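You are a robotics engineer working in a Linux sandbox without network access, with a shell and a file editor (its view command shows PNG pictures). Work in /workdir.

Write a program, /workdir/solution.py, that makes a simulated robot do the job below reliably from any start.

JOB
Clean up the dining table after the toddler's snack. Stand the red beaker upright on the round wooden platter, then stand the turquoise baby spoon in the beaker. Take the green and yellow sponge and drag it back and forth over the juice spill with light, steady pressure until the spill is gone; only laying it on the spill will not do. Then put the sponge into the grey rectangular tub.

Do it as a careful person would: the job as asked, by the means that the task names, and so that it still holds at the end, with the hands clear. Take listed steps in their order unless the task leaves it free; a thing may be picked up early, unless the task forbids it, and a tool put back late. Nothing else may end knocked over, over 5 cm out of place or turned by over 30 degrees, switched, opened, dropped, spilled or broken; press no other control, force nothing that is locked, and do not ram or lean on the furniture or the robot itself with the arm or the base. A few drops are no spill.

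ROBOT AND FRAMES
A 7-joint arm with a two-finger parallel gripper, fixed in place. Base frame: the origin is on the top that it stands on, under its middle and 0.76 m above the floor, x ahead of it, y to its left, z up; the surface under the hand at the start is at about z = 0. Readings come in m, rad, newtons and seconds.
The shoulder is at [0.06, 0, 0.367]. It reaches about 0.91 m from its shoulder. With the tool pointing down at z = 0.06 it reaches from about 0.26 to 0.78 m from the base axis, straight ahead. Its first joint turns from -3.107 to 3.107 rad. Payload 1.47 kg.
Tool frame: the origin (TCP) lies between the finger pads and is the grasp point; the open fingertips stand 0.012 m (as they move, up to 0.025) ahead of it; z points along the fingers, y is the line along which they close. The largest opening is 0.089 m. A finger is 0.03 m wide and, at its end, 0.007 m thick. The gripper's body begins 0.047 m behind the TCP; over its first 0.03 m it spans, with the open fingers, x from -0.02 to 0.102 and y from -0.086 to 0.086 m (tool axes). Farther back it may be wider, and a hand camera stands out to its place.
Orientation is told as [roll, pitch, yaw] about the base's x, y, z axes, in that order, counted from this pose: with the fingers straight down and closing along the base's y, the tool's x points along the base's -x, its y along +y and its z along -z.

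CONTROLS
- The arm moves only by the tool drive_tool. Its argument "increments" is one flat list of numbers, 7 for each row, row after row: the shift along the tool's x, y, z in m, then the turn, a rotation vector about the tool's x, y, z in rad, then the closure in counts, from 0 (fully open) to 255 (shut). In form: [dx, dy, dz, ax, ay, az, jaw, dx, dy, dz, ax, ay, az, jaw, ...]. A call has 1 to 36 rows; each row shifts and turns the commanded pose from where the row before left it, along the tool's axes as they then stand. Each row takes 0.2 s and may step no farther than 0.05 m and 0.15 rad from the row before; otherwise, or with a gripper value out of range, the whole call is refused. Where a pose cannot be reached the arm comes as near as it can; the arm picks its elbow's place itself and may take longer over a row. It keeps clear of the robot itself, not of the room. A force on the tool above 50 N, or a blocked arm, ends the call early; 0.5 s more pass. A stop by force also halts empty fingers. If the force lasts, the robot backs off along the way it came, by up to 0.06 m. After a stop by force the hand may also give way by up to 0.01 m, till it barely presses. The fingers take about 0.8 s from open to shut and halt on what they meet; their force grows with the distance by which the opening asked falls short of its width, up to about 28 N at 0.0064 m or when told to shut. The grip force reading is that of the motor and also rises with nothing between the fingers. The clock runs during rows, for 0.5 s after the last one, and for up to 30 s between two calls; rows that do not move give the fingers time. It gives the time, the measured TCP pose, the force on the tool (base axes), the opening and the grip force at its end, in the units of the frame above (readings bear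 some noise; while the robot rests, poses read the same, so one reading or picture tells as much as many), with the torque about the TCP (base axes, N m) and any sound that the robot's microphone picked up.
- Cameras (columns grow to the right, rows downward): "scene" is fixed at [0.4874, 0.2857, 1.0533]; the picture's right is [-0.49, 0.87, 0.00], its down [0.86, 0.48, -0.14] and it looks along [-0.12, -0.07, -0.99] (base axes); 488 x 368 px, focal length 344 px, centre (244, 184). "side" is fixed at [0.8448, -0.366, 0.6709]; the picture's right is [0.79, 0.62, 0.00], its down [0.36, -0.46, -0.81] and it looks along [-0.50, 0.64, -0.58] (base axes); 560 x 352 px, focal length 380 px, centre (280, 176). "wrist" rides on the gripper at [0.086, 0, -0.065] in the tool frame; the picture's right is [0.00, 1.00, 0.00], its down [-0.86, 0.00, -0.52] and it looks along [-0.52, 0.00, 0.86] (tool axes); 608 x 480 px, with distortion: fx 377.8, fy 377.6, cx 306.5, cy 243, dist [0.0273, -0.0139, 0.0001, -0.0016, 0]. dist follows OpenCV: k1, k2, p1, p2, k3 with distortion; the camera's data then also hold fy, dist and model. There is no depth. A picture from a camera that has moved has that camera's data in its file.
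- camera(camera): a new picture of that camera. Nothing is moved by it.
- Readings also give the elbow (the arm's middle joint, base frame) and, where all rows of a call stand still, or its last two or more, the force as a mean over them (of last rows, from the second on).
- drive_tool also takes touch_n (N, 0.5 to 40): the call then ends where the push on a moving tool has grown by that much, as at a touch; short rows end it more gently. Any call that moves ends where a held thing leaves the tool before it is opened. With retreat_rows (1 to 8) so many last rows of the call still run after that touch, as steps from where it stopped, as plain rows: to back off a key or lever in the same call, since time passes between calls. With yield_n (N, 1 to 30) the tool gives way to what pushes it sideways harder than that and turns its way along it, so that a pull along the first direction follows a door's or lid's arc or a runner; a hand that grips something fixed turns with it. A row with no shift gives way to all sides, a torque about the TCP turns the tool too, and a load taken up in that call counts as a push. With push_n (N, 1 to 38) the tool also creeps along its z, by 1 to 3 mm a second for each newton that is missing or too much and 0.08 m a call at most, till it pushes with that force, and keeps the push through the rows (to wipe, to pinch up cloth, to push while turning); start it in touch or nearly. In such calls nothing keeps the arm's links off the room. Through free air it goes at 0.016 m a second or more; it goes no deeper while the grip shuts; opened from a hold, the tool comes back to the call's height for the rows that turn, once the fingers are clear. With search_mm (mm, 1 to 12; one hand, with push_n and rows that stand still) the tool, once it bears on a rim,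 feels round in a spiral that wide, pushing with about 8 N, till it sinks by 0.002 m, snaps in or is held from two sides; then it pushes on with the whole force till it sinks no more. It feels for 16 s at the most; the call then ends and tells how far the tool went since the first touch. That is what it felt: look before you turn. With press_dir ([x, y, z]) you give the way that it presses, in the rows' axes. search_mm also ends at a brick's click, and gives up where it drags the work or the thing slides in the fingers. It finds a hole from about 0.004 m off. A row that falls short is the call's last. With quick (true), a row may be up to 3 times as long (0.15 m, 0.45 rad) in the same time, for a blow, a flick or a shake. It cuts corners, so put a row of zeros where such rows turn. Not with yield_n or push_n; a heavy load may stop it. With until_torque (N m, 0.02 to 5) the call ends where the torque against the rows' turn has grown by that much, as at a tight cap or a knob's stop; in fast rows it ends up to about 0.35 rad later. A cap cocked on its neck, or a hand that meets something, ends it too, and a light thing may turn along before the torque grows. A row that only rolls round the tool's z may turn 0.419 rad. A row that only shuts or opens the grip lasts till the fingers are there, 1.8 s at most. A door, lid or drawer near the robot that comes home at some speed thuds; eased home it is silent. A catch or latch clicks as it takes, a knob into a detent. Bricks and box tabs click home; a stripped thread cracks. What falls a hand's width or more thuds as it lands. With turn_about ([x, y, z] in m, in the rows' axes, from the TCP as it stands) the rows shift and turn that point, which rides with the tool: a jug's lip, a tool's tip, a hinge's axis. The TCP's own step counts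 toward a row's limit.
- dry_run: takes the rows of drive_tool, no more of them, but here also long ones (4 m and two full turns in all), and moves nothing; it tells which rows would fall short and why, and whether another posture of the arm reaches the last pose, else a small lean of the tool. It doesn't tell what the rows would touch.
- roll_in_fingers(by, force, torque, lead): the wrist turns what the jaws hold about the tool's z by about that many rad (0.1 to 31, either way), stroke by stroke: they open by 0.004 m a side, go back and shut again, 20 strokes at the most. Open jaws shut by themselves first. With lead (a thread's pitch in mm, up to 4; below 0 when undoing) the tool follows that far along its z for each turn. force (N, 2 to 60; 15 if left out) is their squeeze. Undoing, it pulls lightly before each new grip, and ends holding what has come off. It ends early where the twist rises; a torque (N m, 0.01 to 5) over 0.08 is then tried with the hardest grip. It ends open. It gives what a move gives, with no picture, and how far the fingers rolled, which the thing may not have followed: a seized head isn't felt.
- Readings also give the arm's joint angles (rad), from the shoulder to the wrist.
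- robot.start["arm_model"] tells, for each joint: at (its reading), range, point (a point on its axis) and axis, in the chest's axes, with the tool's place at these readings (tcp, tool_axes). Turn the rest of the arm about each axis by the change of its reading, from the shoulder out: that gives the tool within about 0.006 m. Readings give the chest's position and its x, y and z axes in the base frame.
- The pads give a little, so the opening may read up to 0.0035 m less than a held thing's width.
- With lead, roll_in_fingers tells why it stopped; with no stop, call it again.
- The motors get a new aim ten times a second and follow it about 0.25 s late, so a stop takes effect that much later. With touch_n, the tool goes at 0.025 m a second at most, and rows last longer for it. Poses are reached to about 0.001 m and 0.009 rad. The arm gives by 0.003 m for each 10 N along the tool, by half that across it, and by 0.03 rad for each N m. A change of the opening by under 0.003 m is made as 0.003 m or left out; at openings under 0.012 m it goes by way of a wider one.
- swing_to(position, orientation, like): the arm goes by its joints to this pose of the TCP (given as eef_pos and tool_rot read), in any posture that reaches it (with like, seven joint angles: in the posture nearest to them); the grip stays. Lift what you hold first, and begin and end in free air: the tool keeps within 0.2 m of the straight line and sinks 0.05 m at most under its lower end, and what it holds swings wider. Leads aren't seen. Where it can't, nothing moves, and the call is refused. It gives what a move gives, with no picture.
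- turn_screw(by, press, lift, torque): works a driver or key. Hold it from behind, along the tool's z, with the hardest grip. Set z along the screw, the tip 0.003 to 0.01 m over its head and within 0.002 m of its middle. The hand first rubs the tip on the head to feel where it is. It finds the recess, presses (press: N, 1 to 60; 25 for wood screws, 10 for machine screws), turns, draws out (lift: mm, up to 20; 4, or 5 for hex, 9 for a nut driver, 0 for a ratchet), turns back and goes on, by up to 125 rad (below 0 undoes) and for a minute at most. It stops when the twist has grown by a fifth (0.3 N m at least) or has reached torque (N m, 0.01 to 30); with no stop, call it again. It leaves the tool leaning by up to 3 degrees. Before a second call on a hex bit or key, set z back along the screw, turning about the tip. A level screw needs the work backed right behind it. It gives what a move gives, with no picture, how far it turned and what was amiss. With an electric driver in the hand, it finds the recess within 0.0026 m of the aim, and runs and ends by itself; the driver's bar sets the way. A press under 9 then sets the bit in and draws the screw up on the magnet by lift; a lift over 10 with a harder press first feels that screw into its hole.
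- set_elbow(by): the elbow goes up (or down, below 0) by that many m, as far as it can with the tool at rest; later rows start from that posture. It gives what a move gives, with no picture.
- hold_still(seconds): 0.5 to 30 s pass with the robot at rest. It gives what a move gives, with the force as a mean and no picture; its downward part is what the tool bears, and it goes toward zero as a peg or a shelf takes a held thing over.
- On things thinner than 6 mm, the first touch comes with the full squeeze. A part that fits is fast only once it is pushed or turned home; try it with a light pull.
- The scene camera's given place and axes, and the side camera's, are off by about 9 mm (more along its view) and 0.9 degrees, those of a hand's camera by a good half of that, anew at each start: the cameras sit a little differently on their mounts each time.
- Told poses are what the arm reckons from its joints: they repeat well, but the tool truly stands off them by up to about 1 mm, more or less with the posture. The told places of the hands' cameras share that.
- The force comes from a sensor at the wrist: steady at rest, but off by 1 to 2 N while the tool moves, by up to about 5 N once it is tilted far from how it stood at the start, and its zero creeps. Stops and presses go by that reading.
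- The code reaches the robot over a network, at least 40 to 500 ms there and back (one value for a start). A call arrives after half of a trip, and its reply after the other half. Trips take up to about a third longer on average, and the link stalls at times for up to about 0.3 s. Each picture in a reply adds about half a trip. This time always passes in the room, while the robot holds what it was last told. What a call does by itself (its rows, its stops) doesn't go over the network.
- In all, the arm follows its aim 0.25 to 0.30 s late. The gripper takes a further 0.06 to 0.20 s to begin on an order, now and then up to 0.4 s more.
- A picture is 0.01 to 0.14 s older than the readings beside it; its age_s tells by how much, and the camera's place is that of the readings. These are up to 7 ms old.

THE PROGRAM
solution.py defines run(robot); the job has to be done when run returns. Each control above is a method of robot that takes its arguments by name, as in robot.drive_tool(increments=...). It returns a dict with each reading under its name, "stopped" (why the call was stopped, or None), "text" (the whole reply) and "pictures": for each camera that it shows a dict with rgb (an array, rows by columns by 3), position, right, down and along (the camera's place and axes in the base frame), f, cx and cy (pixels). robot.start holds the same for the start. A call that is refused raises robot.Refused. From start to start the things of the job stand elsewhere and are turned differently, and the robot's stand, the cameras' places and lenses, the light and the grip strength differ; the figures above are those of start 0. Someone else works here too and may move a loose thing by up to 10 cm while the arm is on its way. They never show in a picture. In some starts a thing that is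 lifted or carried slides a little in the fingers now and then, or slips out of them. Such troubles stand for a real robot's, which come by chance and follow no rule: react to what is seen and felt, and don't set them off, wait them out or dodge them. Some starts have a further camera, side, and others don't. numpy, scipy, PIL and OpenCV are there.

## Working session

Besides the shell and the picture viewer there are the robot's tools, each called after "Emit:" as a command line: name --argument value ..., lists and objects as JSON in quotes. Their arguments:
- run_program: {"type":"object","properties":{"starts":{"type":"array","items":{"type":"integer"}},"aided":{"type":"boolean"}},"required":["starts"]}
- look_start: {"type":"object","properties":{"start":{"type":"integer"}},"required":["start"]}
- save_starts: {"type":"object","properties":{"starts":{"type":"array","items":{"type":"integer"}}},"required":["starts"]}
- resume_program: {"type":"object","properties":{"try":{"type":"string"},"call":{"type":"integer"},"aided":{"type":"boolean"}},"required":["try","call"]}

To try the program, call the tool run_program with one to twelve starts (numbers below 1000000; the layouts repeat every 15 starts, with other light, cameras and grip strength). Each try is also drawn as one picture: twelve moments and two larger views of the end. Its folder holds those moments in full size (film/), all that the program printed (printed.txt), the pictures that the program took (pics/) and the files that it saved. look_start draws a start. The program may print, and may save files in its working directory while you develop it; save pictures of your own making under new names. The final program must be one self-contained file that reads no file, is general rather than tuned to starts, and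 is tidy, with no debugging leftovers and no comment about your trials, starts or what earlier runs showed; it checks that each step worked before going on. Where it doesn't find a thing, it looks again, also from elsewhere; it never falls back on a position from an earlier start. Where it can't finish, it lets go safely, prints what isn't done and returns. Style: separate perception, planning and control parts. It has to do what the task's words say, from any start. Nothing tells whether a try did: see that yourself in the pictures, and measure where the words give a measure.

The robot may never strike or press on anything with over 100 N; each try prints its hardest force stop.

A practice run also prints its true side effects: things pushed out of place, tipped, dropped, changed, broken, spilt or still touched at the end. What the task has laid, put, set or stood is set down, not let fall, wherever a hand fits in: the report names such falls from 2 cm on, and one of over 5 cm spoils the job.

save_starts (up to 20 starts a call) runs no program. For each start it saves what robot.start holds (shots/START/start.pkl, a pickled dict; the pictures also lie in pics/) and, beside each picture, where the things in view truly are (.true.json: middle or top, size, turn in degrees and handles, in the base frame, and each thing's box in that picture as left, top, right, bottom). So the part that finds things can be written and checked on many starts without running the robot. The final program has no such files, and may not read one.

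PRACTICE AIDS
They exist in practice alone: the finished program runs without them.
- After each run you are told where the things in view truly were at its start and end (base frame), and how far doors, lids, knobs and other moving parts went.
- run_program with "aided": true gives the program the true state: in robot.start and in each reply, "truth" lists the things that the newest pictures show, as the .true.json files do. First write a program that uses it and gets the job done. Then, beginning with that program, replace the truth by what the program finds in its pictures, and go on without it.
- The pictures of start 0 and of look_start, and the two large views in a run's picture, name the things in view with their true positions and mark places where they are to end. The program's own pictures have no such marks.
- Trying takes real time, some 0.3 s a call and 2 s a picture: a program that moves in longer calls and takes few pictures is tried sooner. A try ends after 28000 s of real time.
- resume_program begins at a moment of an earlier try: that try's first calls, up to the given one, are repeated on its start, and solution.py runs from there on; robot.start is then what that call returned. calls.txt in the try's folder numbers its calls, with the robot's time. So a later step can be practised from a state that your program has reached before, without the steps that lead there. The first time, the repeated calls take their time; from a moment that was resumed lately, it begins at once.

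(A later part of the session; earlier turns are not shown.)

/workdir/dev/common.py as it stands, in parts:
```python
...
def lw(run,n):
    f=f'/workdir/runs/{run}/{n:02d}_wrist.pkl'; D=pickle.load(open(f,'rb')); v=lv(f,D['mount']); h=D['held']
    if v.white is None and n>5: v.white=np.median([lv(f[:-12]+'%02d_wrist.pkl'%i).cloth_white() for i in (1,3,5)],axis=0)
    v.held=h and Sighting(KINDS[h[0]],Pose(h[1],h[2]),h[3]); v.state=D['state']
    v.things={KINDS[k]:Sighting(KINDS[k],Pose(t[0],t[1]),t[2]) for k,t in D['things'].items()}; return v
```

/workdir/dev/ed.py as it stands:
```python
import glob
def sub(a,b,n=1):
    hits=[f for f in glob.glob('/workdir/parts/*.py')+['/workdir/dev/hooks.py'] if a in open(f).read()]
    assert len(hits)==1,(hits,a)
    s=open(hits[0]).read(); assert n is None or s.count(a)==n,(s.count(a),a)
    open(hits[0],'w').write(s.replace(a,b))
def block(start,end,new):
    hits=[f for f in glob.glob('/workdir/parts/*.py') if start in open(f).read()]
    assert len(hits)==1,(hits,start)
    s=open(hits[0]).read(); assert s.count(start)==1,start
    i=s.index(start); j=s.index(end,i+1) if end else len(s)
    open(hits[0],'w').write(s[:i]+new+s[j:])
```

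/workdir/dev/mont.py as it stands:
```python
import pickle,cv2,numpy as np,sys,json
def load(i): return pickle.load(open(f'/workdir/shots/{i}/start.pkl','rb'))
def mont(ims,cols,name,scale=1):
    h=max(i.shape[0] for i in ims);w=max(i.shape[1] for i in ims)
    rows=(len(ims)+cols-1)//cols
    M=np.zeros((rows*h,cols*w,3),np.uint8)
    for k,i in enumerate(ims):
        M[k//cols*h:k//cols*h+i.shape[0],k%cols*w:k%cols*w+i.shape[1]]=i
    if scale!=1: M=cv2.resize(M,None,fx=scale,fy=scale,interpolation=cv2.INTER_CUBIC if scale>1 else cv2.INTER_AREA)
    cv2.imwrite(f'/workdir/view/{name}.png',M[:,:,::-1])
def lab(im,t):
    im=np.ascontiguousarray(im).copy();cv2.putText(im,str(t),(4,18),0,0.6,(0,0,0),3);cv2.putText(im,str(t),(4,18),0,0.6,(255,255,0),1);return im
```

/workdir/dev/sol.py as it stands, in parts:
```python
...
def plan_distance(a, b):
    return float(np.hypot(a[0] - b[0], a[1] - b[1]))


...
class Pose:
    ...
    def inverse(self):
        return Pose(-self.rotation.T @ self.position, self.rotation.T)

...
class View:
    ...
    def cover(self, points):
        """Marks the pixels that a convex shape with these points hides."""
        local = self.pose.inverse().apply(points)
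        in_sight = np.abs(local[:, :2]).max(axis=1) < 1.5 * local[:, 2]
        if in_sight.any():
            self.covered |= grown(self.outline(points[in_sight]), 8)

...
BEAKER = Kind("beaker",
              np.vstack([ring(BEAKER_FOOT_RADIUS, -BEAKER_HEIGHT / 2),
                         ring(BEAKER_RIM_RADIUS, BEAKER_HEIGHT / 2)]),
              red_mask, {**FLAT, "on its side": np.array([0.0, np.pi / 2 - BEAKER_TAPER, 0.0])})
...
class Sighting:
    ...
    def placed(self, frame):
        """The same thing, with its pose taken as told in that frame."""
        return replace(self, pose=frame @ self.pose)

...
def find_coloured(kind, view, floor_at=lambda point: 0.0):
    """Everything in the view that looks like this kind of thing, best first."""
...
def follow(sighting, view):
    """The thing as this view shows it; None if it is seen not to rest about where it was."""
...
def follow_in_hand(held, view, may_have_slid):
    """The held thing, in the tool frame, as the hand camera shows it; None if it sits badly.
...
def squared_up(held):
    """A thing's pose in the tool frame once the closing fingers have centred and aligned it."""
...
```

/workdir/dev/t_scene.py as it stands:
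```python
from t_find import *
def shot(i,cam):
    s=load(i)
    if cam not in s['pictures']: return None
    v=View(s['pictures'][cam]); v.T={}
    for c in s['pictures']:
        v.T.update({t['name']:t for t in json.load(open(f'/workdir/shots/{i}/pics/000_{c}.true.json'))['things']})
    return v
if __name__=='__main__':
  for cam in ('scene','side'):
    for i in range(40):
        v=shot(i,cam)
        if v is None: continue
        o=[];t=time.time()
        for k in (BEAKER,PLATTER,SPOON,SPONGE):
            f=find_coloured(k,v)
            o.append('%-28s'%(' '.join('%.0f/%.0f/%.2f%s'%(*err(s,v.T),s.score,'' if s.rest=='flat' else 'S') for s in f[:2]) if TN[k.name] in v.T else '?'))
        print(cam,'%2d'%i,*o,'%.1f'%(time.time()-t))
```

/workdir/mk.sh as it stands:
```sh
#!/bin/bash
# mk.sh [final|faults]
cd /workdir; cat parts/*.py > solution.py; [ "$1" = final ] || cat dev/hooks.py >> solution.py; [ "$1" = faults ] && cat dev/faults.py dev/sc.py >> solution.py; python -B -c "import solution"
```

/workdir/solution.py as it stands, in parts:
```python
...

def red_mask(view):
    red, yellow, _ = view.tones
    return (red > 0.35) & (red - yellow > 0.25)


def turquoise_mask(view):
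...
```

```bash
cd /workdir; cat parts/50_job.py
```

```text
# ======================================================================================
# The job
# ======================================================================================

ATTEMPTS = 8
WIPING_FORCE = 4.0


class Handler:
    """Finds, takes, carries and sets down things, by perception, planning and control."""

    def __init__(self, robot):
        self.arm, self.table = Arm(robot), Table()
        self.held = None
        self.view = None

    # ---- moving ----

    @property
    def planner(self):
        return Planner(self.table, self.arm.pose, -self.arm.joints[6], self.arm.width, self.held)

    def move(self, poses, step=CARRYING):
        arrived = self.arm.move(poses, step)
        self.check_grip()
        if not arrived:
            raise Trouble("the arm was stopped on its way")

    def travel(self, goal):
        self.move(self.planner.route(goal), CARRYING if self.held else FAST)

    def start_best(self, plans, touching=()):
        """Goes to the first pose of the best plan that the arm can follow, and returns it."""
        if self.arm.is_wound_up and not self.held:
            self.go_to_middle()
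        plans = list(plans)
        for _ in range(2):
            planner = self.planner
            for plan in planner.rank(plans, touching)[:16]:
                if self.arm.can_reach(planner.route(plan.poses[0]) + plan.poses[1:]):
                    self.travel(plan.poses[0])
                    return plan
            self.go_to_middle()
        raise Trouble("there is no clear way for the hand")

    def go_to_middle(self):
        middle = self.table.middle
        self.travel(Pose(at_height(middle, 0.3), hand_rotation(bearing_of(middle))))
        with contextlib.suppress(self.arm.robot.Refused):
            self.arm.unwind()

    # ---- looking ----

    def check_grip(self):
        if self.held and not self.arm.grips_something:
            kind, spot = self.held.kind, self.arm.pose.apply(self.held.position)
            self.table.things[kind] = Sighting(kind, kind.resting("flat", *spot[:2], 0.0))
            self.held = None
            self.arm.rest(1.0)
            raise Trouble(f"the {kind.name} slipped out of the fingers")

    def look(self):
        self.view = self.arm.look()
        if self.held:
            self.view.cover(self.held.placed(self.view.tool).points)
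        return self.view

    def look_at_hand(self):
        """Looks how the held thing sits in the fingers; tells how far it has slid.

        The beaker hangs upright by its rim however it slides, and is set down by touch.
        """
        self.check_grip()
        self.view, before = self.arm.look(), self.held
        seen = follow_in_hand(before, self.view, may_have_slid=before.kind is not BEAKER)
        if seen is None:
            raise Trouble(f"the {before.kind.name} sat badly in the fingers")
        self.held = seen
        self.view.cover(seen.placed(self.view.tool).points)
        return before.offset(seen)

    def look_at(self, points, distance=0.28):
        self.start_best(look_plans(points, distance, self.arm.viewfinder()))
        self.arm.set_opening(FULL_OPENING)
        return self.look()

    def candidates(self, kind, views):
        found = [seen for view in views for seen in find(kind, view, self.table.floor_at)
                 if seen.score > 0.4 and self.table.overhang(seen.position) < 0.3]
        return sorted(found,
                      key=lambda seen: max(self.table.overhang(seen.position), 0.0) - seen.score)

    def guesses(self, kind):
        """Where to look for a thing: where it was, where a fixed camera shows it, all over."""
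        if kind in self.table.things:
            yield self.table.things[kind]
        yield from self.candidates(kind, self.arm.fixed_views())[:2]
        for spot in self.table.search_spots():
            yield Sighting(kind, kind.resting("flat", *spot[:2], 0.0))
        yield from self.candidates(kind, self.arm.fixed_views())[:1]

    def locate(self, kind):
        """Finds a thing and measures its pose from near by."""
        distance = {PLATTER: 0.38, TUB: 0.26}.get(kind, 0.28)
        for guess in self.guesses(kind):
            for _ in range(2):
                found = self.candidates(kind, [self.look_at(guess.points, distance)])
                if not found:
                    break
                best = found[0]
                if best.score > 0.75 and plan_distance(best.position, guess.position) < 0.06:
                    return self.table.note(best)
                guess = best
        raise Trouble(f"the {kind.name} is nowhere to be seen")

    def spill_guesses(self, views):
        found = (find_spill(view, self.table.middle, 0.45, self.table.things.values())
                 for view in views)
        return (spill for spill in found if spill is not None)

    def locate_spill(self):
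        """Finds the spill and tells its wet spots as seen from near by."""
        things, known = self.table.things.values(), self.table.spill
        for spot in itertools.chain([] if known is None else [known],
                                    self.spill_guesses(self.arm.fixed_views()),
                                    self.table.search_spots()):
            for _ in range(2):
                spill = find_spill(self.look_at(spot + ring(0.07, 0.0)), spot, 0.2, things)
                if spill is None:
                    break
                if plan_distance(spill, spot) < 0.04:
                    self.table.spill = spill
                    return wet_spots(self.view, spill, things)
                spot = spill
        raise Trouble("the spill is nowhere to be seen")

    def left_of_spill(self):
        spill = self.table.spill
        for distance in (0.28, 0.38):
            view = self.look_at(spill + ring(0.07, 0.0), distance)
            if view.shows(spill + ring(0.06, 0.0), 0.98):
                return wet_spots(view, spill, self.table.things.values())
        raise Trouble("the place of the spill can't be seen whole")

    def confirm(self, thing, view, tolerance, way_out=None):
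        """The thing as the view shows it, if it is still in its place; else leaves by `way_out`."""
        seen = follow(thing, view)
        if seen is None or thing.offset(seen) > tolerance:
            self.back_out(way_out, f"the {thing.kind.name} is not where it was")
        return seen

    # ---- handling ----

    def back_out(self, pose, reason):
        if pose:
            self.move([pose])
        raise Trouble(reason)

    def pick(self, kind, grasps):
        """Finds a thing, takes it and lifts it."""
        thing = self.locate(kind)
        self.arm.set_opening(SPOON_OPENING if kind is SPOON else FULL_OPENING)
        plan = self.start_best(grasps(thing), (kind, PLATTER) if thing.floor > 0.002 else (kind,))
        seen = self.table.note(self.confirm(thing, self.look(), 0.015))
        hover, grasp, *way_out = plan.following(thing, seen).poses
        if self.arm.pose.gap(hover)[0] > 0.003:
            self.move([hover])
        above = grasp.shifted(0.008 * UP) if kind is SPOON else grasp
        if self.arm.feel(above) > (0.02 if kind is SPOON else 0.006):
            self.back_out(hover, f"the fingers met something on their way to the {kind.name}")
        seen = self.confirm(seen, self.look(), 0.01, hover)
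        if kind is SPOON:
            self.arm.feel(grasp.shifted(-0.012 * UP), 2.0, CREEPING)
            self.move([self.arm.pose.shifted(0.001 * UP)])
        self.grip(seen, hover)
        self.move(way_out, 0.012)

    def pick_so_that(self, is_fit, kind, grasps):
        """Takes a thing in a hold that is fit for its use, if need be by way of a roomier spot."""
        for _ in range(3):
            self.pick(kind, grasps)
            if is_fit(self.held):
                return
            self.put_aside()
        raise Trouble(f"there is no good hold on the {kind.name}")

    def grip(self, thing, hover):
        opening = self.arm.width
        self.arm.set_opening(gripping_width(thing))
        held = squared_up(thing.placed(self.arm.pose.inverse()))
        held = follow_in_hand(held, self.look(), may_have_slid=False)
        if held is None or held.score < 0.7 or not self.arm.grips_something:
            self.arm.set_opening(opening)
            self.back_out(hover, f"the fingers missed the {thing.kind.name}")
        self.held = held
        del self.table.things[thing.kind]

    def carry(self, plans, touching=()):
        """Like start_best, but plans anew until the held thing has come along without sliding."""
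        for _ in range(4):
            plan = self.start_best(plans(self.held), touching)
            if self.look_at_hand() < 0.006:
                return plan.poses
        raise Trouble(f"the {self.held.kind.name} keeps sliding in the fingers")

    def lower(self, hover, goal, slack=0.025):
        """Lowers the held thing until it touches, which has to be about at the goal."""
        if self.arm.feel(goal.shifted(slack * UP)) > 0.006:
            self.check_grip()
            self.back_out(hover, f"the {self.held.kind.name} met something on its way down")
        self.touch_down(goal, slack)

    def touch_down(self, goal, slack):
        """Creeps down to a touch; an early one is felt for twice, as it may be mere noise."""
        for _ in range(2):
            gap = self.arm.feel(goal.shifted(-slack * UP), 2.0, CREEPING)
            self.check_grip()
            if gap < slack + 0.005:
                return

    def let_go(self, opening, back):
        self.table.things[self.held.kind] = self.held.placed(self.arm.pose)
        self.held = None
        self.arm.set_opening(opening)
        self.move([self.arm.pose.shifted(back)], 0.015)

    def put_aside(self):
        """Sets what the hand holds, if anything, down on a free spot of the table."""
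        if self.held is None:
            return
        goal = self.start_best(put_aside_plans(self.held, self.table.free_spot())).poses[1]
        self.touch_down(goal, 0.03)
        self.let_go(FULL_OPENING, 0.06 * UP)


class Job(Handler):
    """The steps of the job; each checks its result and may be tried again."""

    def __init__(self, robot):
        super().__init__(robot)
        self.wet = None

    def survey_table(self):
        """Places everything roughly by the fixed cameras, and calibrates the hand camera."""
        views = list(self.arm.fixed_views(fresh=self.view is not None))
        for kind in (PLATTER, BEAKER, SPOON, SPONGE):
            found = [seen for view in views for seen in find_coloured(kind, view)
                     if seen.score > 0.65]
            if found:
                self.table.note(max(found, key=lambda seen: seen.score))
        for tub in self.candidates(TUB, views)[:1]:
            self.table.note(tub)
        self.table.spill = next(self.spill_guesses(views), None)
        self.go_to_middle()
        looks = []
        for pose in calibration_poses(self.table.middle):
            self.travel(pose)
            self.arm.rest(0.5)
            looks.append(self.look())
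        mount = calibrate_hand_camera(looks)
        if mount is None:
            raise Trouble("the hand camera's pictures of the cloth don't agree")
        self.arm.mount = mount
        self.arm.white = np.median([view.cloth_white() for view in looks], axis=0)

    def stands_on_platter(self, beaker):
        platter = self.table.things.get(PLATTER) or self.locate(PLATTER)
        return beaker.rest == "flat" and plan_distance(beaker.position, platter.position) < 0.05

    def stand_beaker_on_platter(self):
        platter = self.locate(PLATTER)
        self.pick_so_that(can_be_stood_up, BEAKER, beaker_grasps)
        spot = at_height(platter.position, PLATTER_FLOOR)
        hover, goal = self.carry(lambda held: set_down_plans(held, spot, "flat"), (PLATTER,))
        self.confirm(platter, self.view, 0.02)
        self.lower(hover, goal)
        self.let_go(FULL_OPENING, 0.06 * UP)
        beaker = self.locate(BEAKER)
        self.confirm(platter, self.view, 0.02)
        if not self.stands_on_platter(beaker):
            raise Trouble("the beaker doesn't stand in the middle of the platter")

    def stand_spoon_in_beaker(self):
        if not self.stands_on_platter(self.locate(BEAKER)):
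            self.stand_beaker_on_platter()
        beaker = self.table.things[BEAKER]
        if spoon_stands_in(beaker, self.view):
            return
        self.pick_so_that(can_be_stood_up, SPOON, lambda spoon: spoon_grasps(spoon, self.table))
        hover, goal = self.carry(lambda held: spoon_insertions(held, beaker), (BEAKER, PLATTER))
        self.confirm(beaker, self.view, 0.012)
        self.lower(hover, goal, 0.015)
        if not spoon_reaches_into(self.confirm(beaker, self.look(), 0.015, hover), self.view):
            self.back_out(hover, "the spoon missed the beaker")
        self.let_go(SPOON_OPENING, -0.07 * self.arm.pose.rotation[:, 2])
        beaker = self.locate(BEAKER)
        if not (self.stands_on_platter(beaker) and spoon_stands_in(beaker, self.view)):
            raise Trouble("the spoon doesn't stand in the beaker")

    def wipe_up_spill(self):
        if self.wet is None:
            self.locate(TUB)
            self.wet = self.locate_spill()
        self.pick_so_that(can_wipe, SPONGE, lambda sponge: sponge_grasps(sponge, MIDDLE_GRIP))
        hover, *strokes = self.carry(lambda held: wiping_plans(held, self.wet))
        self.lower(hover, strokes[0])
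        self.arm.wipe(strokes, WIPING_FORCE)
        self.move([self.arm.pose.shifted(LOADED_CRUISE * UP)])
        self.look_at_hand()
        self.put_aside()
        self.wet = self.left_of_spill()
        if len(self.wet):
            raise Trouble("some juice is left")

    def put_sponge_in_tub(self):
        """Takes the sponge anew by its end, so that it reaches down to where no hand fits."""
        tub = self.locate(TUB)
        if sponge_lies_in(tub, self.view):
            return
        self.pick(SPONGE, lambda sponge: sponge_grasps(sponge, END_GRIP))
        hover, goal = self.carry(lambda held: tub_plans(held, tub), (TUB,))
        gap = self.arm.feel(goal, 2.0)
        self.check_grip()
        if gap > 0.012:
            self.back_out(hover, "the sponge met something on its way into the tub")
        if not looks_into(tub, self.look()):
            self.back_out(hover, "the tub is not where it was")
        self.let_go(SPONGE_OPENING, 0.07 * UP)
        if not sponge_lies_in(self.locate(TUB), self.view):
            raise Trouble("the sponge doesn't lie in the tub")

    def check_beaker_and_spoon(self):
        """Looks whether both still stand, and stands them up again if not."""
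        self.stand_spoon_in_beaker()

    def attempt(self, step, attempts=ATTEMPTS):
        """Tries a step until it works, each time beginning with an empty hand."""
        for _ in range(attempts):
            try:
                self.put_aside()
                step()
                return True
            except (Trouble, self.arm.robot.Refused) as trouble:
                print(f"{step.__name__.replace('_', ' ')}: {trouble}")
        return False

    def come_to_rest(self):
        """Ends with an empty hand in free air; what can't be put aside is set down on the spot."""
        if not self.attempt(self.go_to_middle, 3) and self.held:
            pose = self.arm.pose
            self.arm.feel(pose.shifted(-self.held.placed(pose).floor * UP), 2.0)
            with contextlib.suppress(Trouble):
                self.let_go(FULL_OPENING, 0.06 * UP)

    def do(self):
        undone = [self.stand_beaker_on_platter, self.stand_spoon_in_beaker, self.wipe_up_spill,
                  self.put_sponge_in_tub, self.check_beaker_and_spoon]
        if self.attempt(self.survey_table):
            undone = [step for step in undone if not self.attempt(step)]
        self.come_to_rest()
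        names = ", ".join(step.__name__.replace("_", " ") for step in undone)
        print(f"Not done: {names}." if undone else "The job is done.")


def run(robot):
    Job(robot).do()
```

```bash
cd /workdir/dev; cat > t_red2.py <<'EOF'
import multiprocessing as mp,re
from t_scene import *
def r0(v):
    r,y,l=v.tones; return (r>0.35)&(r-y>0.25)
def r1(v):
    r,y,l=v.tones; return r0(v)&((r*l>0.18)|(r>0.9))
def one(a):
    v=shot(*a)
    if v is None or 'red beaker' not in v.T: return None
    o=[]
    for f in (r0,r1):
        BEAKER.mask=f; F=find_coloured(BEAKER,v)
        o+=[1e3*plan_distance(F[0].position,v.T['red beaker']['centre']),F[0].score,F[0].rest!='flat'] if F else [999,0,0]
    return a,o
if __name__=='__main__':
    with mp.Pool(2) as P: R=[r for r in P.map(one,[(i,c) for c in ('scene','side') for i in range(40)]) if r]
    for a,o in R:
        if abs(o[0]-o[3])>4 or abs(o[1]-o[4])>0.04 or o[2]!=o[5] or o[4]<0.8: print(a,np.round(o,2).tolist())
    print(len(R),np.median([o for a,o in R],axis=0).tolist())
EOF
time python t_red2.py; ls ../runs | grep -c .; ls ../runs/016*32* | head -5; ls ../runs | grep -E '^01[568]' | tr '\n' ' '
```

```text
(9, 'scene') [22.78, 0.86, 0.0, 22.87, 0.8, 0.0]
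(20, 'scene') [10.76, 0.96, 0.0, 11.88, 0.83, 0.0]
(22, 'scene') [11.2, 0.88, 0.0, 10.4, 0.83, 0.0]
(1, 'side') [937.53, 0.33, 1.0, 941.66, 0.27, 1.0]
80 [10.646268144553687, 0.9095582724580625, 0.0, 10.70751316744121, 0.9041366247097642, 0.0]
105
01_wrist.pkl
02_wrist.pkl
03_wrist.pkl
04_wrist.pkl
05_wrist.pkl
015_start17 015_start20 015_start30 015_start31 015_start32 015_start33 015_start34 015_start35 015_start36 015_start37 015_start38 015_start39 016_start11 016_start12 016_start17 016_start2 016_start20 016_start25 016_start26 016_start27 016_start32 016_start37 016_start38 016_start5 018_start105 018_start109 018_start20 018_start30 018_start31 018_start32 018_start33 018_start34 018_start35 018_start36 018_start38 018_start39 
real	0m3.308s
user	0m6.112s
sys	0m0.228s
```

```bash
cd /workdir; cat parts/30_plan.py parts/40_control.py
```

```text
# ======================================================================================
# Planning
# ======================================================================================

SHOULDER = ARM_AXIS + 0.367 * UP
UPPER_ARM, FOREARM, FOREARM_KINK = 0.298, 0.351, 0.2225
WRIST_LENGTH, WRIST_OFFSET = 0.247, 0.076
HAND_CAMERA, SIGHT_SLANT = np.array([0.086, 0.0, -0.065]), 0.41
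ROBOT_BODY = [Sighting(Kind("robot", hull, None, FLAT), Pose(np.zeros(3), np.eye(3))) for hull in (
    lattice(PLATE_X, PLATE_Y, PLATE_Z),
    np.vstack([ring(0.09, 0.1, 12), ring(0.09, 0.45, 12)]) + ARM_AXIS,
    np.vstack([ring(0.04, 0.1, 12), ring(0.04, 0.6, 12)]) + [-0.1, 0.18, 0.0])]
EMPTY_CRUISE, LOADED_CRUISE = 0.165, 0.04


class Table:
    """What is known of the table: where the things and the spill were last seen."""

    def __init__(self):
        self.things = {}
        self.spill = None
        self.area = lattice((0.06, 0.3), (-0.1, 0.1))

    def note(self, sighting):
        """Records a thing; where the job's things stand, the arm has room to work."""
        self.things[sighting.kind] = sighting
        points = np.vstack([self.area, sighting.points[:, :2]])
        self.area = points[ConvexHull(points).vertices]
        return sighting

    @property
    def middle(self):
        moments = cv2.moments(self.area.astype(np.float32))
        centre = np.array([moments["m10"], moments["m01"], 0.0]) / moments["m00"]
        return ARM_AXIS + level(bearing_of(centre)) * max(plan_distance(centre, ARM_AXIS), 0.4)

    def overhang(self, points):
        """How far these points stand out over parts of the room that are not known."""
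        sides = ConvexHull(self.area).equations
        return float((np.atleast_2d(points)[:, :2] @ sides[:, :2].T + sides[:, 2]).max())

    def floor_at(self, point):
        platter = self.things.get(PLATTER)
        distance = plan_distance(point, platter.position) if platter else np.inf
        return float(np.interp(distance, (0.08, PLATTER_RADIUS), (PLATTER_FLOOR, PLATTER_HEIGHT),
                               right=0.0))

    def lies_free(self, thing):
        """Whether a flat thing rests on the bare table, with no part of it on another thing."""
        return self.clearance(thing.points * [1, 1, 0] + PLATTER_HEIGHT * UP, (thing.kind,)) > 0.001

    def clearance(self, points, apart_from=()):
        """The least distance from these points to the robot's body and to the things."""
        others = [thing for kind, thing in self.things.items() if kind not in apart_from]
        return min(float(thing.distances(points).min()) for thing in ROBOT_BODY + others)

    def search_spots(self):
        spots = self.middle + np.vstack([np.zeros(3), ring(0.2, 0.0, 5)])
        return [spot for spot in spots
                if plan_distance(spot, ARM_AXIS) > 0.2 and self.overhang(spot) < 0.1]

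    def free_spot(self):
        """A dry, roomy spot of the table within easy reach."""
        def room(spot):
            space = min(self.clearance(spot + lattice([0.0], [0.0], (0.02, 0.08))), 0.15)
            wet = 0.0 if self.spill is None else ramp(plan_distance(spot, self.spill), 0.15, 0.0)
            cramped = ramp(plan_distance(spot, ARM_AXIS), 0.42, 0.2)
            return space - wet - 0.06 * cramped - max(self.overhang(spot) + 0.08, 0.0)

        steps = np.linspace(-0.2, 0.2, 17)
        spots = self.middle + lattice(steps, steps, [0.0])
        return max(spots, key=lambda spot: room(spot) - 0.02 * plan_distance(spot, spots.mean(0)))


@cache
def hand_points(width):
    """Points on the fingers, the gripper, its camera and the wrist, in the tool frame."""
    tip = finger_reach(width)
    depths = np.linspace(tip, -0.06, 8)
    bulges = np.interp(-depths, [-tip, 0.01 - tip, 0.018, 0.06], [0.007, 0.013, 0.018, 0.042])
    fingers = [lattice((-FINGER_HALF_WIDTH, FINGER_HALF_WIDTH), (y, -y), [z])
               for z, bulge in zip(depths, bulges) for y in (width / 2, width / 2 + bulge)]
    palm = lattice((-0.022, 0.022), np.linspace(-0.05, 0.05, 5), (-0.047, -0.08))
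    camera = lattice((0.078, 0.113), (-0.014, 0.014), (-0.057, -0.092))
    plug = lattice([-0.055], (-0.02, 0.02), (-0.075, -0.1, -0.12))
    wrist = [ring(0.05, z, 10) for z in np.arange(-0.12, -0.33, -0.04)]
    return np.vstack([*fingers, palm, camera, plug, *wrist])


def attitude(pose):
    """The hand's twist about its own axis and its lean, both counted from the arm's bearing."""
    bearing, axis = bearing_of(pose.position), np.cross(-UP, pose.rotation[:, 2])
    size = np.linalg.norm(axis)
    lean = axis / max(size, 1e-9) * np.arctan2(size, -pose.rotation[2, 2])
    twist = wrap(azimuth_of(turn(-lean) @ pose.rotation[:, 0]) - bearing)
    return twist, turn(-UP * bearing) @ lean


def wrist_state(pose):
    """With the elbow up: the wrist's place from the shoulder, its downward bend and its roll."""
    fingers = pose.rotation[:, 2]
    forearm = flange = pose.apply([0.0, 0.0, -WRIST_LENGTH]) - SHOULDER
    for _ in range(3):
        offset = forearm - fingers * (forearm @ fingers)
        wrist = flange - WRIST_OFFSET * offset / np.linalg.norm(offset)
        span, outward = np.linalg.norm(wrist), level(azimuth_of(wrist))
        cosine = (span ** 2 + FOREARM ** 2 - UPPER_ARM ** 2) / (2 * span * FOREARM)
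        slope = np.arcsin(wrist[2] / span) - np.arccos(min(cosine, 1.0)) - FOREARM_KINK
        forearm = outward * np.cos(slope) + UP * np.sin(slope)
    bend = slope - np.arctan2(fingers[2], fingers @ outward)
    twist = attitude(pose)[0]
    return wrist, bend, twist + wrap(azimuth_of(offset @ pose.rotation) - twist)


def strain(pose):
    """0 for a pose that is easy for the arm; about 1 where it is stretched or folded right up,
    where its wrist is so straight that it may flip over, or at the end of the last joint."""
    wrist, bend, roll = wrist_state(pose)
    return float(np.sum(np.square([
        ramp(np.linalg.norm(wrist), 0.615, 0.65), ramp(np.hypot(*wrist[:2]), 0.22, 0.1),
        min(ramp(bend, 0.35, -0.2), 1.0), ramp(abs(roll), 2.6, 3.2)])))


@dataclass
class Plan:
    """Poses of the tool to go through in turn, and a cost for how little they are liked."""
    poses: list
    cost: float = 0.0

    def following(self, before, after):
        """The same plan for a thing that was seen anew."""
        change = after.pose @ before.pose.inverse()
        return Plan([change @ pose for pose in self.poses], self.cost)


class Planner:
    """Ranks plans and lays out routes for the hand as it stands, with what it holds."""

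    def __init__(self, table, pose, twist, width, held):
        self.table, self.pose, self.held = table, pose, held
        self.twist = twist + wrap(attitude(pose)[0] - twist)
        self.hand = hand_points(round(width, 3))
        self.body = np.vstack([self.hand, held.points]) if held else self.hand

    def rank(self, plans, touching=()):
        """The plans that keep clear of everything, best first.

        Only the fingers and what they hold may meet the kinds named in `touching`.
        """
        behind = self.hand[:, 2] < -0.03
        front, back = np.vstack([self.hand[~behind], self.body[len(self.hand):]]), self.hand[behind]
        rated = []
        for plan in plans:
            fingers, rest = (np.vstack([pose.apply(part) for pose in plan.poses])
                             for part in (front, back))
            gap = min(self.table.clearance(fingers, touching), self.table.clearance(rest),
                      rest[:, 2].min())
            if gap > 0.002:
                cost = (plan.cost + max(strain(pose) for pose in plan.poses)
                        + ramp(gap, 0.025, 0.0) ** 2
                        + ramp(self.table.overhang(rest), 0.0, 0.15) ** 2
                        + 0.03 * abs(attitude(plan.poses[0])[0] - self.twist))
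                rated.append(Plan(plan.poses, cost))
        return sorted(rated, key=lambda plan: plan.cost)

    def route(self, goal):
        """Up, across at a height that clears everything, round the robot's base, and down."""
        start = self.pose
        lean, (last_twist, last_lean) = attitude(start)[1], attitude(goal)
        nearest = min(0.33, *(plan_distance(end.position, ARM_AXIS) for end in (start, goal)))
        way = []
        for share in np.linspace(0.0, 1.0, 2 + int(start.gap(goal)[0] / 0.06)
                                 + int(abs(last_twist - self.twist) / 0.7)):
            point = start.towards(goal, share).position
            bearing = bearing_of(point)
            spot = ARM_AXIS + level(bearing) * max(plan_distance(point, ARM_AXIS), nearest)
            leaning = turn(turn(UP * bearing) @ (lean + share * (last_lean - lean)))
            heading = bearing + self.twist + share * (last_twist - self.twist)
            way.append(Pose(at_height(spot, point[2]), leaning @ hand_rotation(heading)))
        lowest = [pose.apply(self.body)[:, 2].min() for pose in way]
        for height in np.arange(LOADED_CRUISE if self.held else EMPTY_CRUISE, 0.22, 0.015):
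            raised = [pose.shifted(UP * max(height - low, 0.0)) for pose, low in zip(way, lowest)]
            between = [a.towards(b, share) for a, b in itertools.pairwise(raised)
                       for share in (0.17, 0.5, 0.83)]
            if self.table.clearance(np.vstack([pose.apply(self.body) for pose in between])) > 0.014:
                break
        return raised + [goal]


HEADINGS = np.radians(np.arange(0, 360, 15))
SpongeGrip = namedtuple("SpongeGrip", "along pitch importance")
MIDDLE_GRIP, END_GRIP = SpongeGrip(0.0, 0.25, 1.0), SpongeGrip(-0.028, 0.85, 5.0)


def look_pose(target, twist, pitch, distance):
    """The pose from which the hand camera sees the target clear of the fingers."""
    sight = turn([0.0, -SIGHT_SLANT, 0.0]) @ UP
    rotation = hand_rotation(bearing_of(target) + twist, pitch)
    return pose_with(HAND_CAMERA + distance * sight, target, rotation)


def calibration_poses(middle):
    """Overlapping looks at the cloth, turned and shifted against each other."""
    outward, sideways = level(bearing_of(middle)), level(bearing_of(middle) + np.pi / 2)
    return [look_pose(middle + out * outward + side * sideways, twist, pitch, distance)
            for out, side, twist, pitch, distance in (
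                (0.0, 0.05, -0.7, 0.1, 0.34), (0.06, 0.04, 0.0, 0.3, 0.36),
                (0.04, -0.05, 0.0, 0.2, 0.33), (0.0, -0.04, 0.7, 0.1, 0.34),
                (-0.03, 0.0, 0.0, 0.0, 0.27))]


def look_plans(points, distance, view):
    """Looks from about straight above that show these points, with the camera of `view`."""
    clear = view.clear_area(0.008)
    for twist, pitch in lattice(np.linspace(-2.4, 2.4, 13), (0.0, 0.2, 0.4, 0.6, 0.8)):
        pose = look_pose(points.mean(axis=0), twist, pitch, distance)
        unseen = 1.0 - view.sample(clear, (view.tool @ pose.inverse()).apply(points)).mean()
        yield Plan([pose], 2.0 * unseen + 0.7 * abs(pitch - SIGHT_SLANT))


def pick_plan(grasp, back, cost=0.0):
    """Hover, grasp, lift off and come away again."""
    hover = grasp.shifted(back)
    return Plan([hover, grasp, grasp.shifted(0.012 * UP + 0.1 * back), hover], cost)


def beaker_grasps(beaker):
    """From above, just under the rim; a fallen one slanted towards its foot, room allowing."""
    if beaker.rest == "flat":
        point = beaker.pose.apply([0.0, 0.0, BEAKER_HEIGHT / 2 - 0.016])
        return [pick_plan(Pose(point, hand_rotation(heading, pitch)), 0.05 * UP, abs(pitch))
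                for heading, pitch in lattice(HEADINGS, (0.0, 0.3, -0.3))]
    heading = azimuth_of(-beaker.pose.rotation[:, 2])
    point = beaker.pose.apply([0.0, 0.0, BEAKER_HEIGHT / 2 - 0.022])
    slanted = lattice((0.0, -0.15, 0.15), (0.85, 0.95, 1.05))
    steep = lattice((0.0, np.pi), (-0.3, 0.0, 0.3))
    return [pick_plan(pose_with([0.0, 0.0, 0.005], point, hand_rotation(heading + skew, pitch)),
                      0.075 * UP, min(abs(skew), 0.4) + (abs(pitch - 0.95) if pitch > 0.4 else 1.8))
            for skew, pitch in np.vstack([slanted, steep])]


def spoon_grasps(spoon, table):
    """By the handle, slanted towards the bowl. If propped up or hemmed in, anywhere, and even
    so far askew that the closing fingers swing it round into the open."""
    corner = [-FINGER_HALF_WIDTH, 0.0, finger_reach(0.014)]

    def plan(along, skew, pitch, cost):
        point = at_height(spoon.pose.apply([along, 0.0, 0.0]), spoon.floor)
        grasp = pose_with(corner, point, hand_rotation(spoon.heading + skew, pitch))
        return pick_plan(grasp, 0.045 * UP, cost)

    def can_swing(along, skew):
        pivot = [along, 0.0, 0.0]
        swung = spoon.pose @ pose_with(pivot, pivot, turn(UP * skew))
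        return table.clearance(swung.apply(np.linspace(-SPOON_TIP, SPOON_TIP)), (SPOON,)) > 0.01

    lies_free = table.lies_free(spoon)
    if lies_free:
        for along, skew, pitch in lattice((-0.048, -0.035), (0.0, -0.15, 0.15),
                                          (0.62, 0.5, 0.8, 0.95)):
            yield plan(along, skew, pitch, 20 * (along + 0.048) + 3 * abs(skew) + abs(pitch - 0.62))
    for along, skew in lattice((-0.06, -0.03, 0.0, 0.02, 0.05), (0.0, -0.35, 0.35, -0.65, 0.65)):
        if skew == 0.0 or can_swing(along, skew):
            best_place = 0.05 if skew else 0.0  # askew fingers may ride over the thin handle
            pitches = [0.0] * (not skew) + [0.3] + [0.6] * lies_free
            for flip, pitch in lattice((0.0, np.pi), pitches):
                cost = 1.5 + 10 * abs(along - best_place) + 2 * abs(skew) + 0.1 * flip + pitch
                yield plan(along, flip + skew, pitch, cost)


def can_be_stood_up(held):
    """Whether the end on which a held thing is to stand sticks out well along the fingers."""
    if held.kind is SPOON:
        return held.pose.rotation[2, 0] > 0.4 and np.linalg.norm(held.pose.apply(SPOON_TIP)) > 0.1
    return held.pose.rotation[2, 2] < -0.4


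def sponge_grasps(sponge, wanted):
    """Across its width, as near to the wanted place and slant as the room allows."""
    half_length = np.ptp(sponge.points @ level(sponge.heading)) / 2
    pads = pad_centre(0.05)
    corners = lattice((-FINGER_HALF_WIDTH, FINGER_HALF_WIDTH), (-0.04, 0.04), [pads[2] + 0.008])
    tips_height = max(sponge.floor + 0.005, sponge.points[:, 2].max() - 0.03)
    for flip, along, pitch, (roll, skew) in itertools.product(
            (0.0, np.pi), (0.0, -0.014, -0.028, 0.014, 0.028), (-0.25, 0.0, 0.25, 0.55, 0.85),
            ((0.0, 0.0), (0.2, 0.0), (-0.2, 0.0), (0.0, 0.25), (0.0, -0.25))):
        if abs(along) > half_length - 0.015:
            continue
        forward = level(sponge.heading + flip)
        rotation = turn(roll * forward) @ hand_rotation(azimuth_of(forward) + skew, pitch)
        grasp = pose_with(pads, sponge.position + along * forward, rotation)
        grasp = grasp.shifted(UP * (tips_height - grasp.apply(corners)[:, 2].min()))
        amiss = 15 * abs(along - wanted.along) + 0.6 * abs(pitch - wanted.pitch)
        cost = wanted.importance * amiss + 2.5 * abs(roll) + 1.5 * abs(skew)
        yield pick_plan(grasp, 0.045 * rotation[:, 2] / rotation[2, 2], cost)


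def can_wipe(held):
    """Whether the sponge is held near enough to its middle not to tip over when dragged."""
    lengthwise = held.pose.rotation @ turn(SPONGE.rests[held.rest])[0]
    return abs((pad_centre(0.05) - held.position) @ lengthwise) < 0.02


def gripping_width(thing):
    """The opening to ask for: firm on the spoon, moderate on the beaker, squeezing the sponge."""
    if thing.kind is SPONGE:
        return 0.72 * np.ptp(thing.points @ level(thing.heading + np.pi / 2))
    return 0.059 if thing.kind is BEAKER else 0.0


def squared_up(held):
    """A thing's pose in the tool frame once the closing fingers have centred and aligned it."""
    rotation = held.pose.rotation
    if held.kind is not BEAKER or held.rest != "flat":
        across = rotation @ turn(held.kind.rests[held.rest])[1]
        aligning, _ = Rotation.align_vectors([0.0, np.sign(across[1]), 0.0], across)
        rotation = aligning.as_matrix() @ rotation
    pads = np.array([0.0, 0.0, 0.015])
    pose = pose_with(held.pose.inverse().apply(pads), pads, rotation)
    return replace(held, pose=Pose(pose.position * [1.0, 0.0, 1.0], rotation))


def set_down_plans(held, spot, rest):
    """Hover and touch-down poses that leave the held thing resting on the spot."""
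    for heading in HEADINGS:
        pose = held.kind.resting(rest, *spot[:2], heading, spot[2]) @ held.pose.inverse()
        yield Plan([pose.shifted(LOADED_CRUISE * UP), pose], 0.3 * (1.0 + pose.rotation[2, 2]))


def put_aside_plans(held, spot):
    """Like set_down_plans, but so that there is room to take the thing by its end next."""
    for plan in set_down_plans(held, spot, held.rest):
        heading = plan.poses[1].heading
        end = spot + END_GRIP.along * level(heading) + SPONGE_SIZE[2] / 2 * UP
        regrasp = pose_with(pad_centre(0.05), end, hand_rotation(heading, END_GRIP.pitch))
        yield Plan([*plan.poses, regrasp, regrasp @ Pose(-0.07 * UP, np.eye(3))], plan.cost)


def spoon_insertions(held, beaker):
    """Hover and end poses that stand the spoon on its bowl, leaning a little."""
    foot = at_height(beaker.position, beaker.floor + BEAKER_FLOOR)
    for heading, lean in lattice(HEADINGS, (0.3, 0.4)):
        rotation = turn(UP * heading) @ turn([0.0, np.pi / 2 - lean, 0.0])
        hover, goal = (pose_with(SPOON_TIP, foot + offset, rotation) @ held.pose.inverse()
                       for offset in ((BEAKER_HEIGHT + 0.02) * UP, 0.03 * lean * level(heading)))
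        yield Plan([hover, goal], 3.0 * (lean - 0.3))


def wiping_plans(held, spots):
    """Hover, then the turning points of strokes to and fro that cover the spots."""
    pads = pad_centre(0.05)
    for heading in HEADINGS:
        flat = SPONGE.resting(held.rest, 0.0, 0.0, heading) @ held.pose.inverse()
        along, across = level(heading), level(heading + np.pi / 2)
        ends = (spots @ along).min(), (spots @ along).max()
        ends = np.mean(ends) + np.array([-1, 1, -1]) * max(np.ptp(ends) / 2, 0.03)
        left, right = (spots @ across).min(), (spots @ across).max()
        count = 1 + int((right - left) / 0.028)
        lanes = left + (right - left) * (np.arange(count) + 0.5) / count
        strokes = [flat.shifted(end * along + lane * across - at_height(flat.apply(pads), 0.0))
                   for lane in lanes for end in ends]
        yield Plan([strokes[0].shifted(LOADED_CRUISE * UP), *strokes], 0.02 * count)


def tub_plans(held, tub):
    """Hover and release poses: the sponge lengthwise, the opened fingers just over the rim."""
    outward, across = level(bearing_of(tub.position)), level(tub.heading + np.pi / 2)
    for flip, lean, pitch, shift in lattice((0.0, np.pi), np.linspace(0.0, 0.52, 5),
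                                            (-0.15, 0.0, 0.2), (0.0, -0.005, 0.005)):
        rotation = turn(lean * np.cross(outward, UP)) @ hand_rotation(tub.heading + flip, pitch)
        askew = wrap(2 * (azimuth_of(across) - azimuth_of(rotation[:, 1]))) / 2
        pose = pose_with(held.position, at_height(tub.position + shift * across, 0.0),
                         turn(UP * askew) @ rotation)
        pose = pose.shifted(UP * max(
            TUB_SIZE[2] + 0.003 - pose.apply(hand_points(SPONGE_OPENING))[:, 2].min(),
            TUB_WALL + 0.002 - held.placed(pose).floor))
        sponge = held.placed(pose)
        tight = ramp(np.abs((sponge.points - tub.position) @ across).max(), 0.036, 0.046)
        yield Plan([pose.shifted((TUB_SIZE[2] + 0.025 - sponge.floor) * UP), pose],
                   15.0 * sponge.position[2] + 0.3 * lean + 0.3 * tight)


# ======================================================================================
# Control
# ======================================================================================

FAST, CARRYING, SLOW, CREEPING = 0.04, 0.025, 0.005, 0.002
MOST_ROWS = 36


class Trouble(Exception):
    """Something went wrong that a new attempt may mend."""


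def tool_pose(readings):
    rotation = Rotation.from_euler("xyz", readings["tool_rot"]).as_matrix()
    return Pose(np.array(readings["eef_pos"], float), rotation @ FINGERS_DOWN)


class Arm:
    """Drives the robot and keeps its last readings."""

    def __init__(self, robot):
        self.robot, self.readings = robot, robot.start
        self.jaw = 0
        self.mount, self.white = np.zeros(6), None

    @property
    def pose(self):
        return tool_pose(self.readings)

    @property
    def width(self):
        return float(self.readings["width"])

    @property
    def grips_something(self):
        return self.readings["finger_force"] > 1.0 and self.width > 0.004

    @property
    def joints(self):
        return list(self.readings["joint angles"])

    @property
    def is_wound_up(self):
        """Whether the elbow has swung out or the wrist has flipped over."""
        return abs(self.joints[2]) > 0.9 or abs(self.joints[4]) > 2.0 or self.joints[5] < 0.0

    def _rows(self, poses, step, swing):
        rows, here = [], self.pose
        for goal in poses:
            distance, angle = here.gap(goal)
            count = int(np.ceil(max(distance / step, angle / swing, 1e-6)))
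            way = [here.towards(goal, share) for share in np.linspace(0.0, 1.0, count + 1)]
            steps = [a.inverse() @ b for a, b in itertools.pairwise(way)]
            rows += [[*move.position, *turn_vector(move.rotation), self.jaw] for move in steps]
            here = goal
        return np.array(rows)

    def _drive(self, rows, **options):
        for first in range(0, len(rows), MOST_ROWS):
            increments = np.ravel(rows[first:first + MOST_ROWS]).tolist()
            self.readings = self.robot.drive_tool(increments=increments, **options)
            if self.readings["stopped"] or any(key.startswith("out of") for key in self.readings):
                return False
        return True

    def can_reach(self, poses):
        increments = self._rows(poses, 1.0, 1.5)[:MOST_ROWS].ravel().tolist()
        return "would fall short" not in self.robot.dry_run(increments=increments)["text"]

    def move(self, poses, step=FAST, **options):
        """Goes through the poses on straight lines; tells whether it got to the end."""
        return self._drive(self._rows(poses, step, min(0.14, 4 * step)), **options)

    def feel(self, goal, force=3.0, step=SLOW):
        """Moves until the hand touches something; tells how far it then is from the goal."""
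        self.move([goal], step, touch_n=force)
        return self.pose.gap(goal)[0]

    def wipe(self, poses, force):
        """Goes through the poses at the present height, pressing down steadily."""
        pose = self.pose
        way = [Pose(at_height(goal.position, pose.position[2]), pose.rotation) for goal in poses]
        return self.move(way, 0.01, push_n=force, press_dir=(-pose.rotation[2]).tolist())

    def set_opening(self, width):
        jaw = int(round(np.clip(255 * (1 - width / FULL_OPENING), 0, 255)))
        if jaw != self.jaw:
            self.jaw = jaw
            self._drive([[0.0] * 6 + [jaw]] * 2)

    def rest(self, seconds):
        self.readings = self.robot.hold_still(seconds=seconds)

    def unwind(self):
        """Swings into the plain posture, elbow up and wrist bent down, at the same tool pose."""
        pose, joints = self.pose, self.joints
        like = [bearing_of(pose.position), 0, 0, joints[3], 0, abs(joints[5]), -attitude(pose)[0]]
        self.readings = self.robot.swing_to(position=self.readings["eef_pos"],
                                            orientation=self.readings["tool_rot"],
                                            like=[float(angle) for angle in like])

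    def look(self):
        picture = self.robot.camera(camera="wrist")["pictures"]["wrist"]
        view = View(picture, self.mount, self.white, self.pose, self.width)
        view.cover(PLATE_POINTS)
        return view

    def viewfinder(self):
        """The hand camera's geometry with open fingers, without taking a new picture."""
        start = self.robot.start
        return View(start["pictures"]["wrist"], self.mount, None, tool_pose(start), FULL_OPENING)

    def fixed_views(self, fresh=True):
        pictures = self.robot.start["pictures"]
        for name in sorted(set(pictures) - {"wrist"}):
            yield View((self.robot.camera(camera=name)["pictures"] if fresh else pictures)[name])
```

```bash
cd /workdir/dev; grep -n -i beaker ../runs/016_start32/log.txt | head -30 | cut -c1-170; cat > t_red3.py <<'EOF'
import re,multiprocessing as mp
from common import *
def r0(v):
    r,y,l=v.tones; return (r>0.35)&(r-y>0.25)
def r1(v):
    r,y,l=v.tones; return r0(v)&((r*l>0.18)|(r>0.9))
def one(d):
    r=d.split('/')[-1]; out=[]; L=open(d+'/log.txt').read().split('\n'); done=set()
    for i,l in enumerate(L):
        m=re.search(r'PIC (\d+)',l)
        if m: p=int(m[1])
        m=re.search(r'= (follow_in_hand|follow|locate) <beaker (flat|on)',l)
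        if m and p not in done:
            done.add(p)
            try: v=lw(r,p)
            except Exception as e: continue
            if 'red beaker' not in v.T: continue
            T=np.array(v.T['red beaker']['centre']); row=[]
            if v.held and v.held.kind is not BEAKER: v.cover(v.held.placed(v.tool).points)
            try:
              for f in (r0,r1):
                BEAKER.mask=f
                if m[1]=='locate': s=find_coloured(BEAKER,v,lambda q:0.006 if T[2]>0.046 else 0)[0]
                elif m[1]=='follow': s=follow(v.things[BEAKER],v)
                else:
                    h=v.held or squared_up(v.things[BEAKER].placed(v.tool.inverse()))
                    s=follow_in_hand(h,v,False); s=s and s.placed(v.tool)
                row+=[1e3*plan_distance(s.position,T),s.score] if s else [99,0]
            except KeyError: continue
            out.append((m[1]+' '+m[2]+(' platter' if T[2]>0.046 and m[1]!='follow_in_hand' else ''),r,p,*row))
    return out
if __name__=='__main__':
    with mp.Pool(2) as P: R=sum(P.map(one,sorted(glob.glob('/workdir/runs/01[4568]_*'))),[])
    np.set_printoptions(precision=2)
    for k in sorted({x[0] for x in R}):
        X=[x for x in R if x[0]==k]; A=np.array([x[3:] for x in X]); W=min(X,key=lambda x:x[6]-x[4])
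        print(k,len(A),'err',np.percentile(A[:,0],[50,90,100]),np.percentile(A[:,2],[50,90,100]),'score',np.percentile(A[:,1],[0,10]),np.percentile(A[:,3],[0,10]),W[1:3],round(W[6]-W[4],2))
EOF
time python t_red3.py
```

```text
23:> stand_beaker_on_platter
30:> pick beaker
31:> locate beaker
35: = find ['<beaker flat [0.4666, 0.3936, 0.0425] rv[0, 0, 141] s0.98>'] 0.0s
36: = locate <beaker flat [0.4666, 0.3936, 0.0425] rv[0, 0, 141] s0.98> 0.1s
40: = follow <beaker flat [0.4672, 0.3929, 0.0425] rv[0, 0, 140] s0.97> 0.0s
43: = follow <beaker flat [0.4692, 0.3897, 0.0425] rv[0, 0, 146] s0.94> 0.0s
45: = squared_up <beaker flat [0.0037, -0.0, 0.026] rv[-180, 0, 153] s0.94> 0.0s
47: = follow_in_hand <beaker flat [0.0037, 0.0, 0.026] rv[-180, 0, 153] s0.98> 0.0s
49:FAULT beaker [0.4282, 0.2542, 0.01] -0.8
53:! stand_beaker_on_platter the beaker slipped out of the fingers
54:> stand_beaker_on_platter
61:> pick beaker
62:> locate beaker
66: = find ['<beaker flat [0.4179, 0.2403, 0.0425] rv[0, 0, 163] s0.98>'] 0.0s
67: = locate <beaker flat [0.4179, 0.2403, 0.0425] rv[0, 0, 163] s0.98> 0.1s
71: = follow <beaker flat [0.4178, 0.2406, 0.0425] rv[0, 0, 164] s0.97> 0.0s
74: = follow <beaker flat [0.4218, 0.2398, 0.0425] rv[0, 0, 161] s0.94> 0.0s
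76: = squared_up <beaker flat [0.0042, -0.0, 0.0264] rv[180, 0, -175] s0.94> 0.0s
78: = follow_in_hand <beaker flat [0.0042, -0.0, 0.0264] rv[180, 0, -175] s0.97> 0.0s
83: = follow_in_hand <beaker flat [0.0042, -0.0, 0.0264] rv[180, 0, -175] s0.95> 0.0s
90:> locate beaker
94: = find ['<beaker flat [0.4356, -0.0015, 0.0485] rv[0, 0, 162] s0.96>'] 0.0s
95: = locate <beaker flat [0.4356, -0.0015, 0.0485] rv[0, 0, 162] s0.96> 0.1s
97:> stand_spoon_in_beaker
98:> locate beaker
102: = find ['<beaker flat [0.4356, -0.0013, 0.0485] rv[0, 0, 153] s0.97>'] 0.0s
103: = locate <beaker flat [0.4356, -0.0013, 0.0485] rv[0, 0, 153] s0.97> 0.1s
131: = follow <beaker flat [0.4359, -0.0002, 0.0485] rv[0, 0, 154] s0.99> 0.0s
135: = follow <beaker flat [0.4344, -0.0035, 0.0485] rv[0, 0, 156] s0.95> 0.0s
follow flat 108 err [1.33 4.89 8.82] [1.01 1.74 7.47] score [0.9  0.94] [0.95 0.97] ('016_start26', 8) -0.01
follow flat platter 72 err [ 1.67  3.98 14.97] [ 1.74  3.98 14.15] score [0.64 0.93] [0.65 0.93] ('014_start29', 19) -0.0
follow on 6 err [1.33 1.75 1.82] [1.28 1.77 1.82] score [0.95 0.95] [0.94 0.95] ('015_start33', 15) -0.01
follow_in_hand flat 96 err [1.19 4.59 8.18] [1.19 4.59 8.18] score [0.92 0.94] [0.89 0.93] ('015_start37', 15) -0.03
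follow_in_hand on 6 err [1.37 3.48 4.65] [1.37 3.48 4.65] score [0.91 0.93] [0.9  0.92] ('015_start37', 41) -0.01
locate flat 57 err [0.64 1.26 2.47] [0.63 1.23 2.42] score [0.97 0.98] [0.97 0.98] ('014_start15', 7) -0.01
locate flat platter 165 err [ 0.83  1.48 10.58] [ 0.83  1.48 10.58] score [0.8  0.96] [0.8  0.96] ('014_start18', 20) -0.0
locate on 9 err [0.62 0.84 0.89] [0.68 0.85 0.95] score [0.95 0.95] [0.97 0.97] ('015_start33', 13) -0.0
real	0m9.082s
user	0m15.386s
sys	0m1.334s
```

```bash
cd /workdir/dev; cat >> t_red3.py <<'EOF'
    for x in R:
        if x[5]>6 and 'hand' not in x[0] or x[6]<0.88: print(x[:3],np.round(x[3:],2))
EOF
python t_red3.py | tail -n +9
cat > e.py <<'EOF'
from ed import *
sub('''def red_mask(view):
    red, yellow, _ = view.tones
    return (red > 0.35) & (red - yellow > 0.25)
''','''def red_mask(view):
    """Red pixels, without their dim reflections in the dark parts of the cloth."""
    red, yellow, light = view.tones
    return (red > 0.35) & (red - yellow > 0.25) & ((red * light > 0.18) | (red > 0.9))
''')
EOF
python e.py; cd ..; ./mk.sh final; awk 'length>100' solution.py | wc -l; grep -nE '_log|pickle|open\(|truth' solution.py; diff solution.py dev/solution_019.py
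```

```text
('locate flat platter', '015_start34', 12) [10.58  0.8  10.58  0.8 ]
('follow flat platter', '015_start34', 13) [7.27 0.75 7.27 0.75]
('follow flat platter', '015_start34', 14) [14.97  0.69 14.15  0.74]
('follow flat platter', '015_start37', 34) [13.52  0.64 13.67  0.65]
('follow flat platter', '016_start38', 37) [6.13 1.   6.13 1.  ]
('follow flat', '018_start30', 8) [8.82 0.98 7.47 0.98]
0
343,345c343,344
<     """Red pixels, without their dim reflections in the dark parts of the cloth."""
<     red, yellow, light = view.tones
<     return (red > 0.35) & (red - yellow > 0.25) & ((red * light > 0.18) | (red > 0.9))
---
>     red, yellow, _ = view.tones
>     return (red > 0.35) & (red - yellow > 0.25)
```

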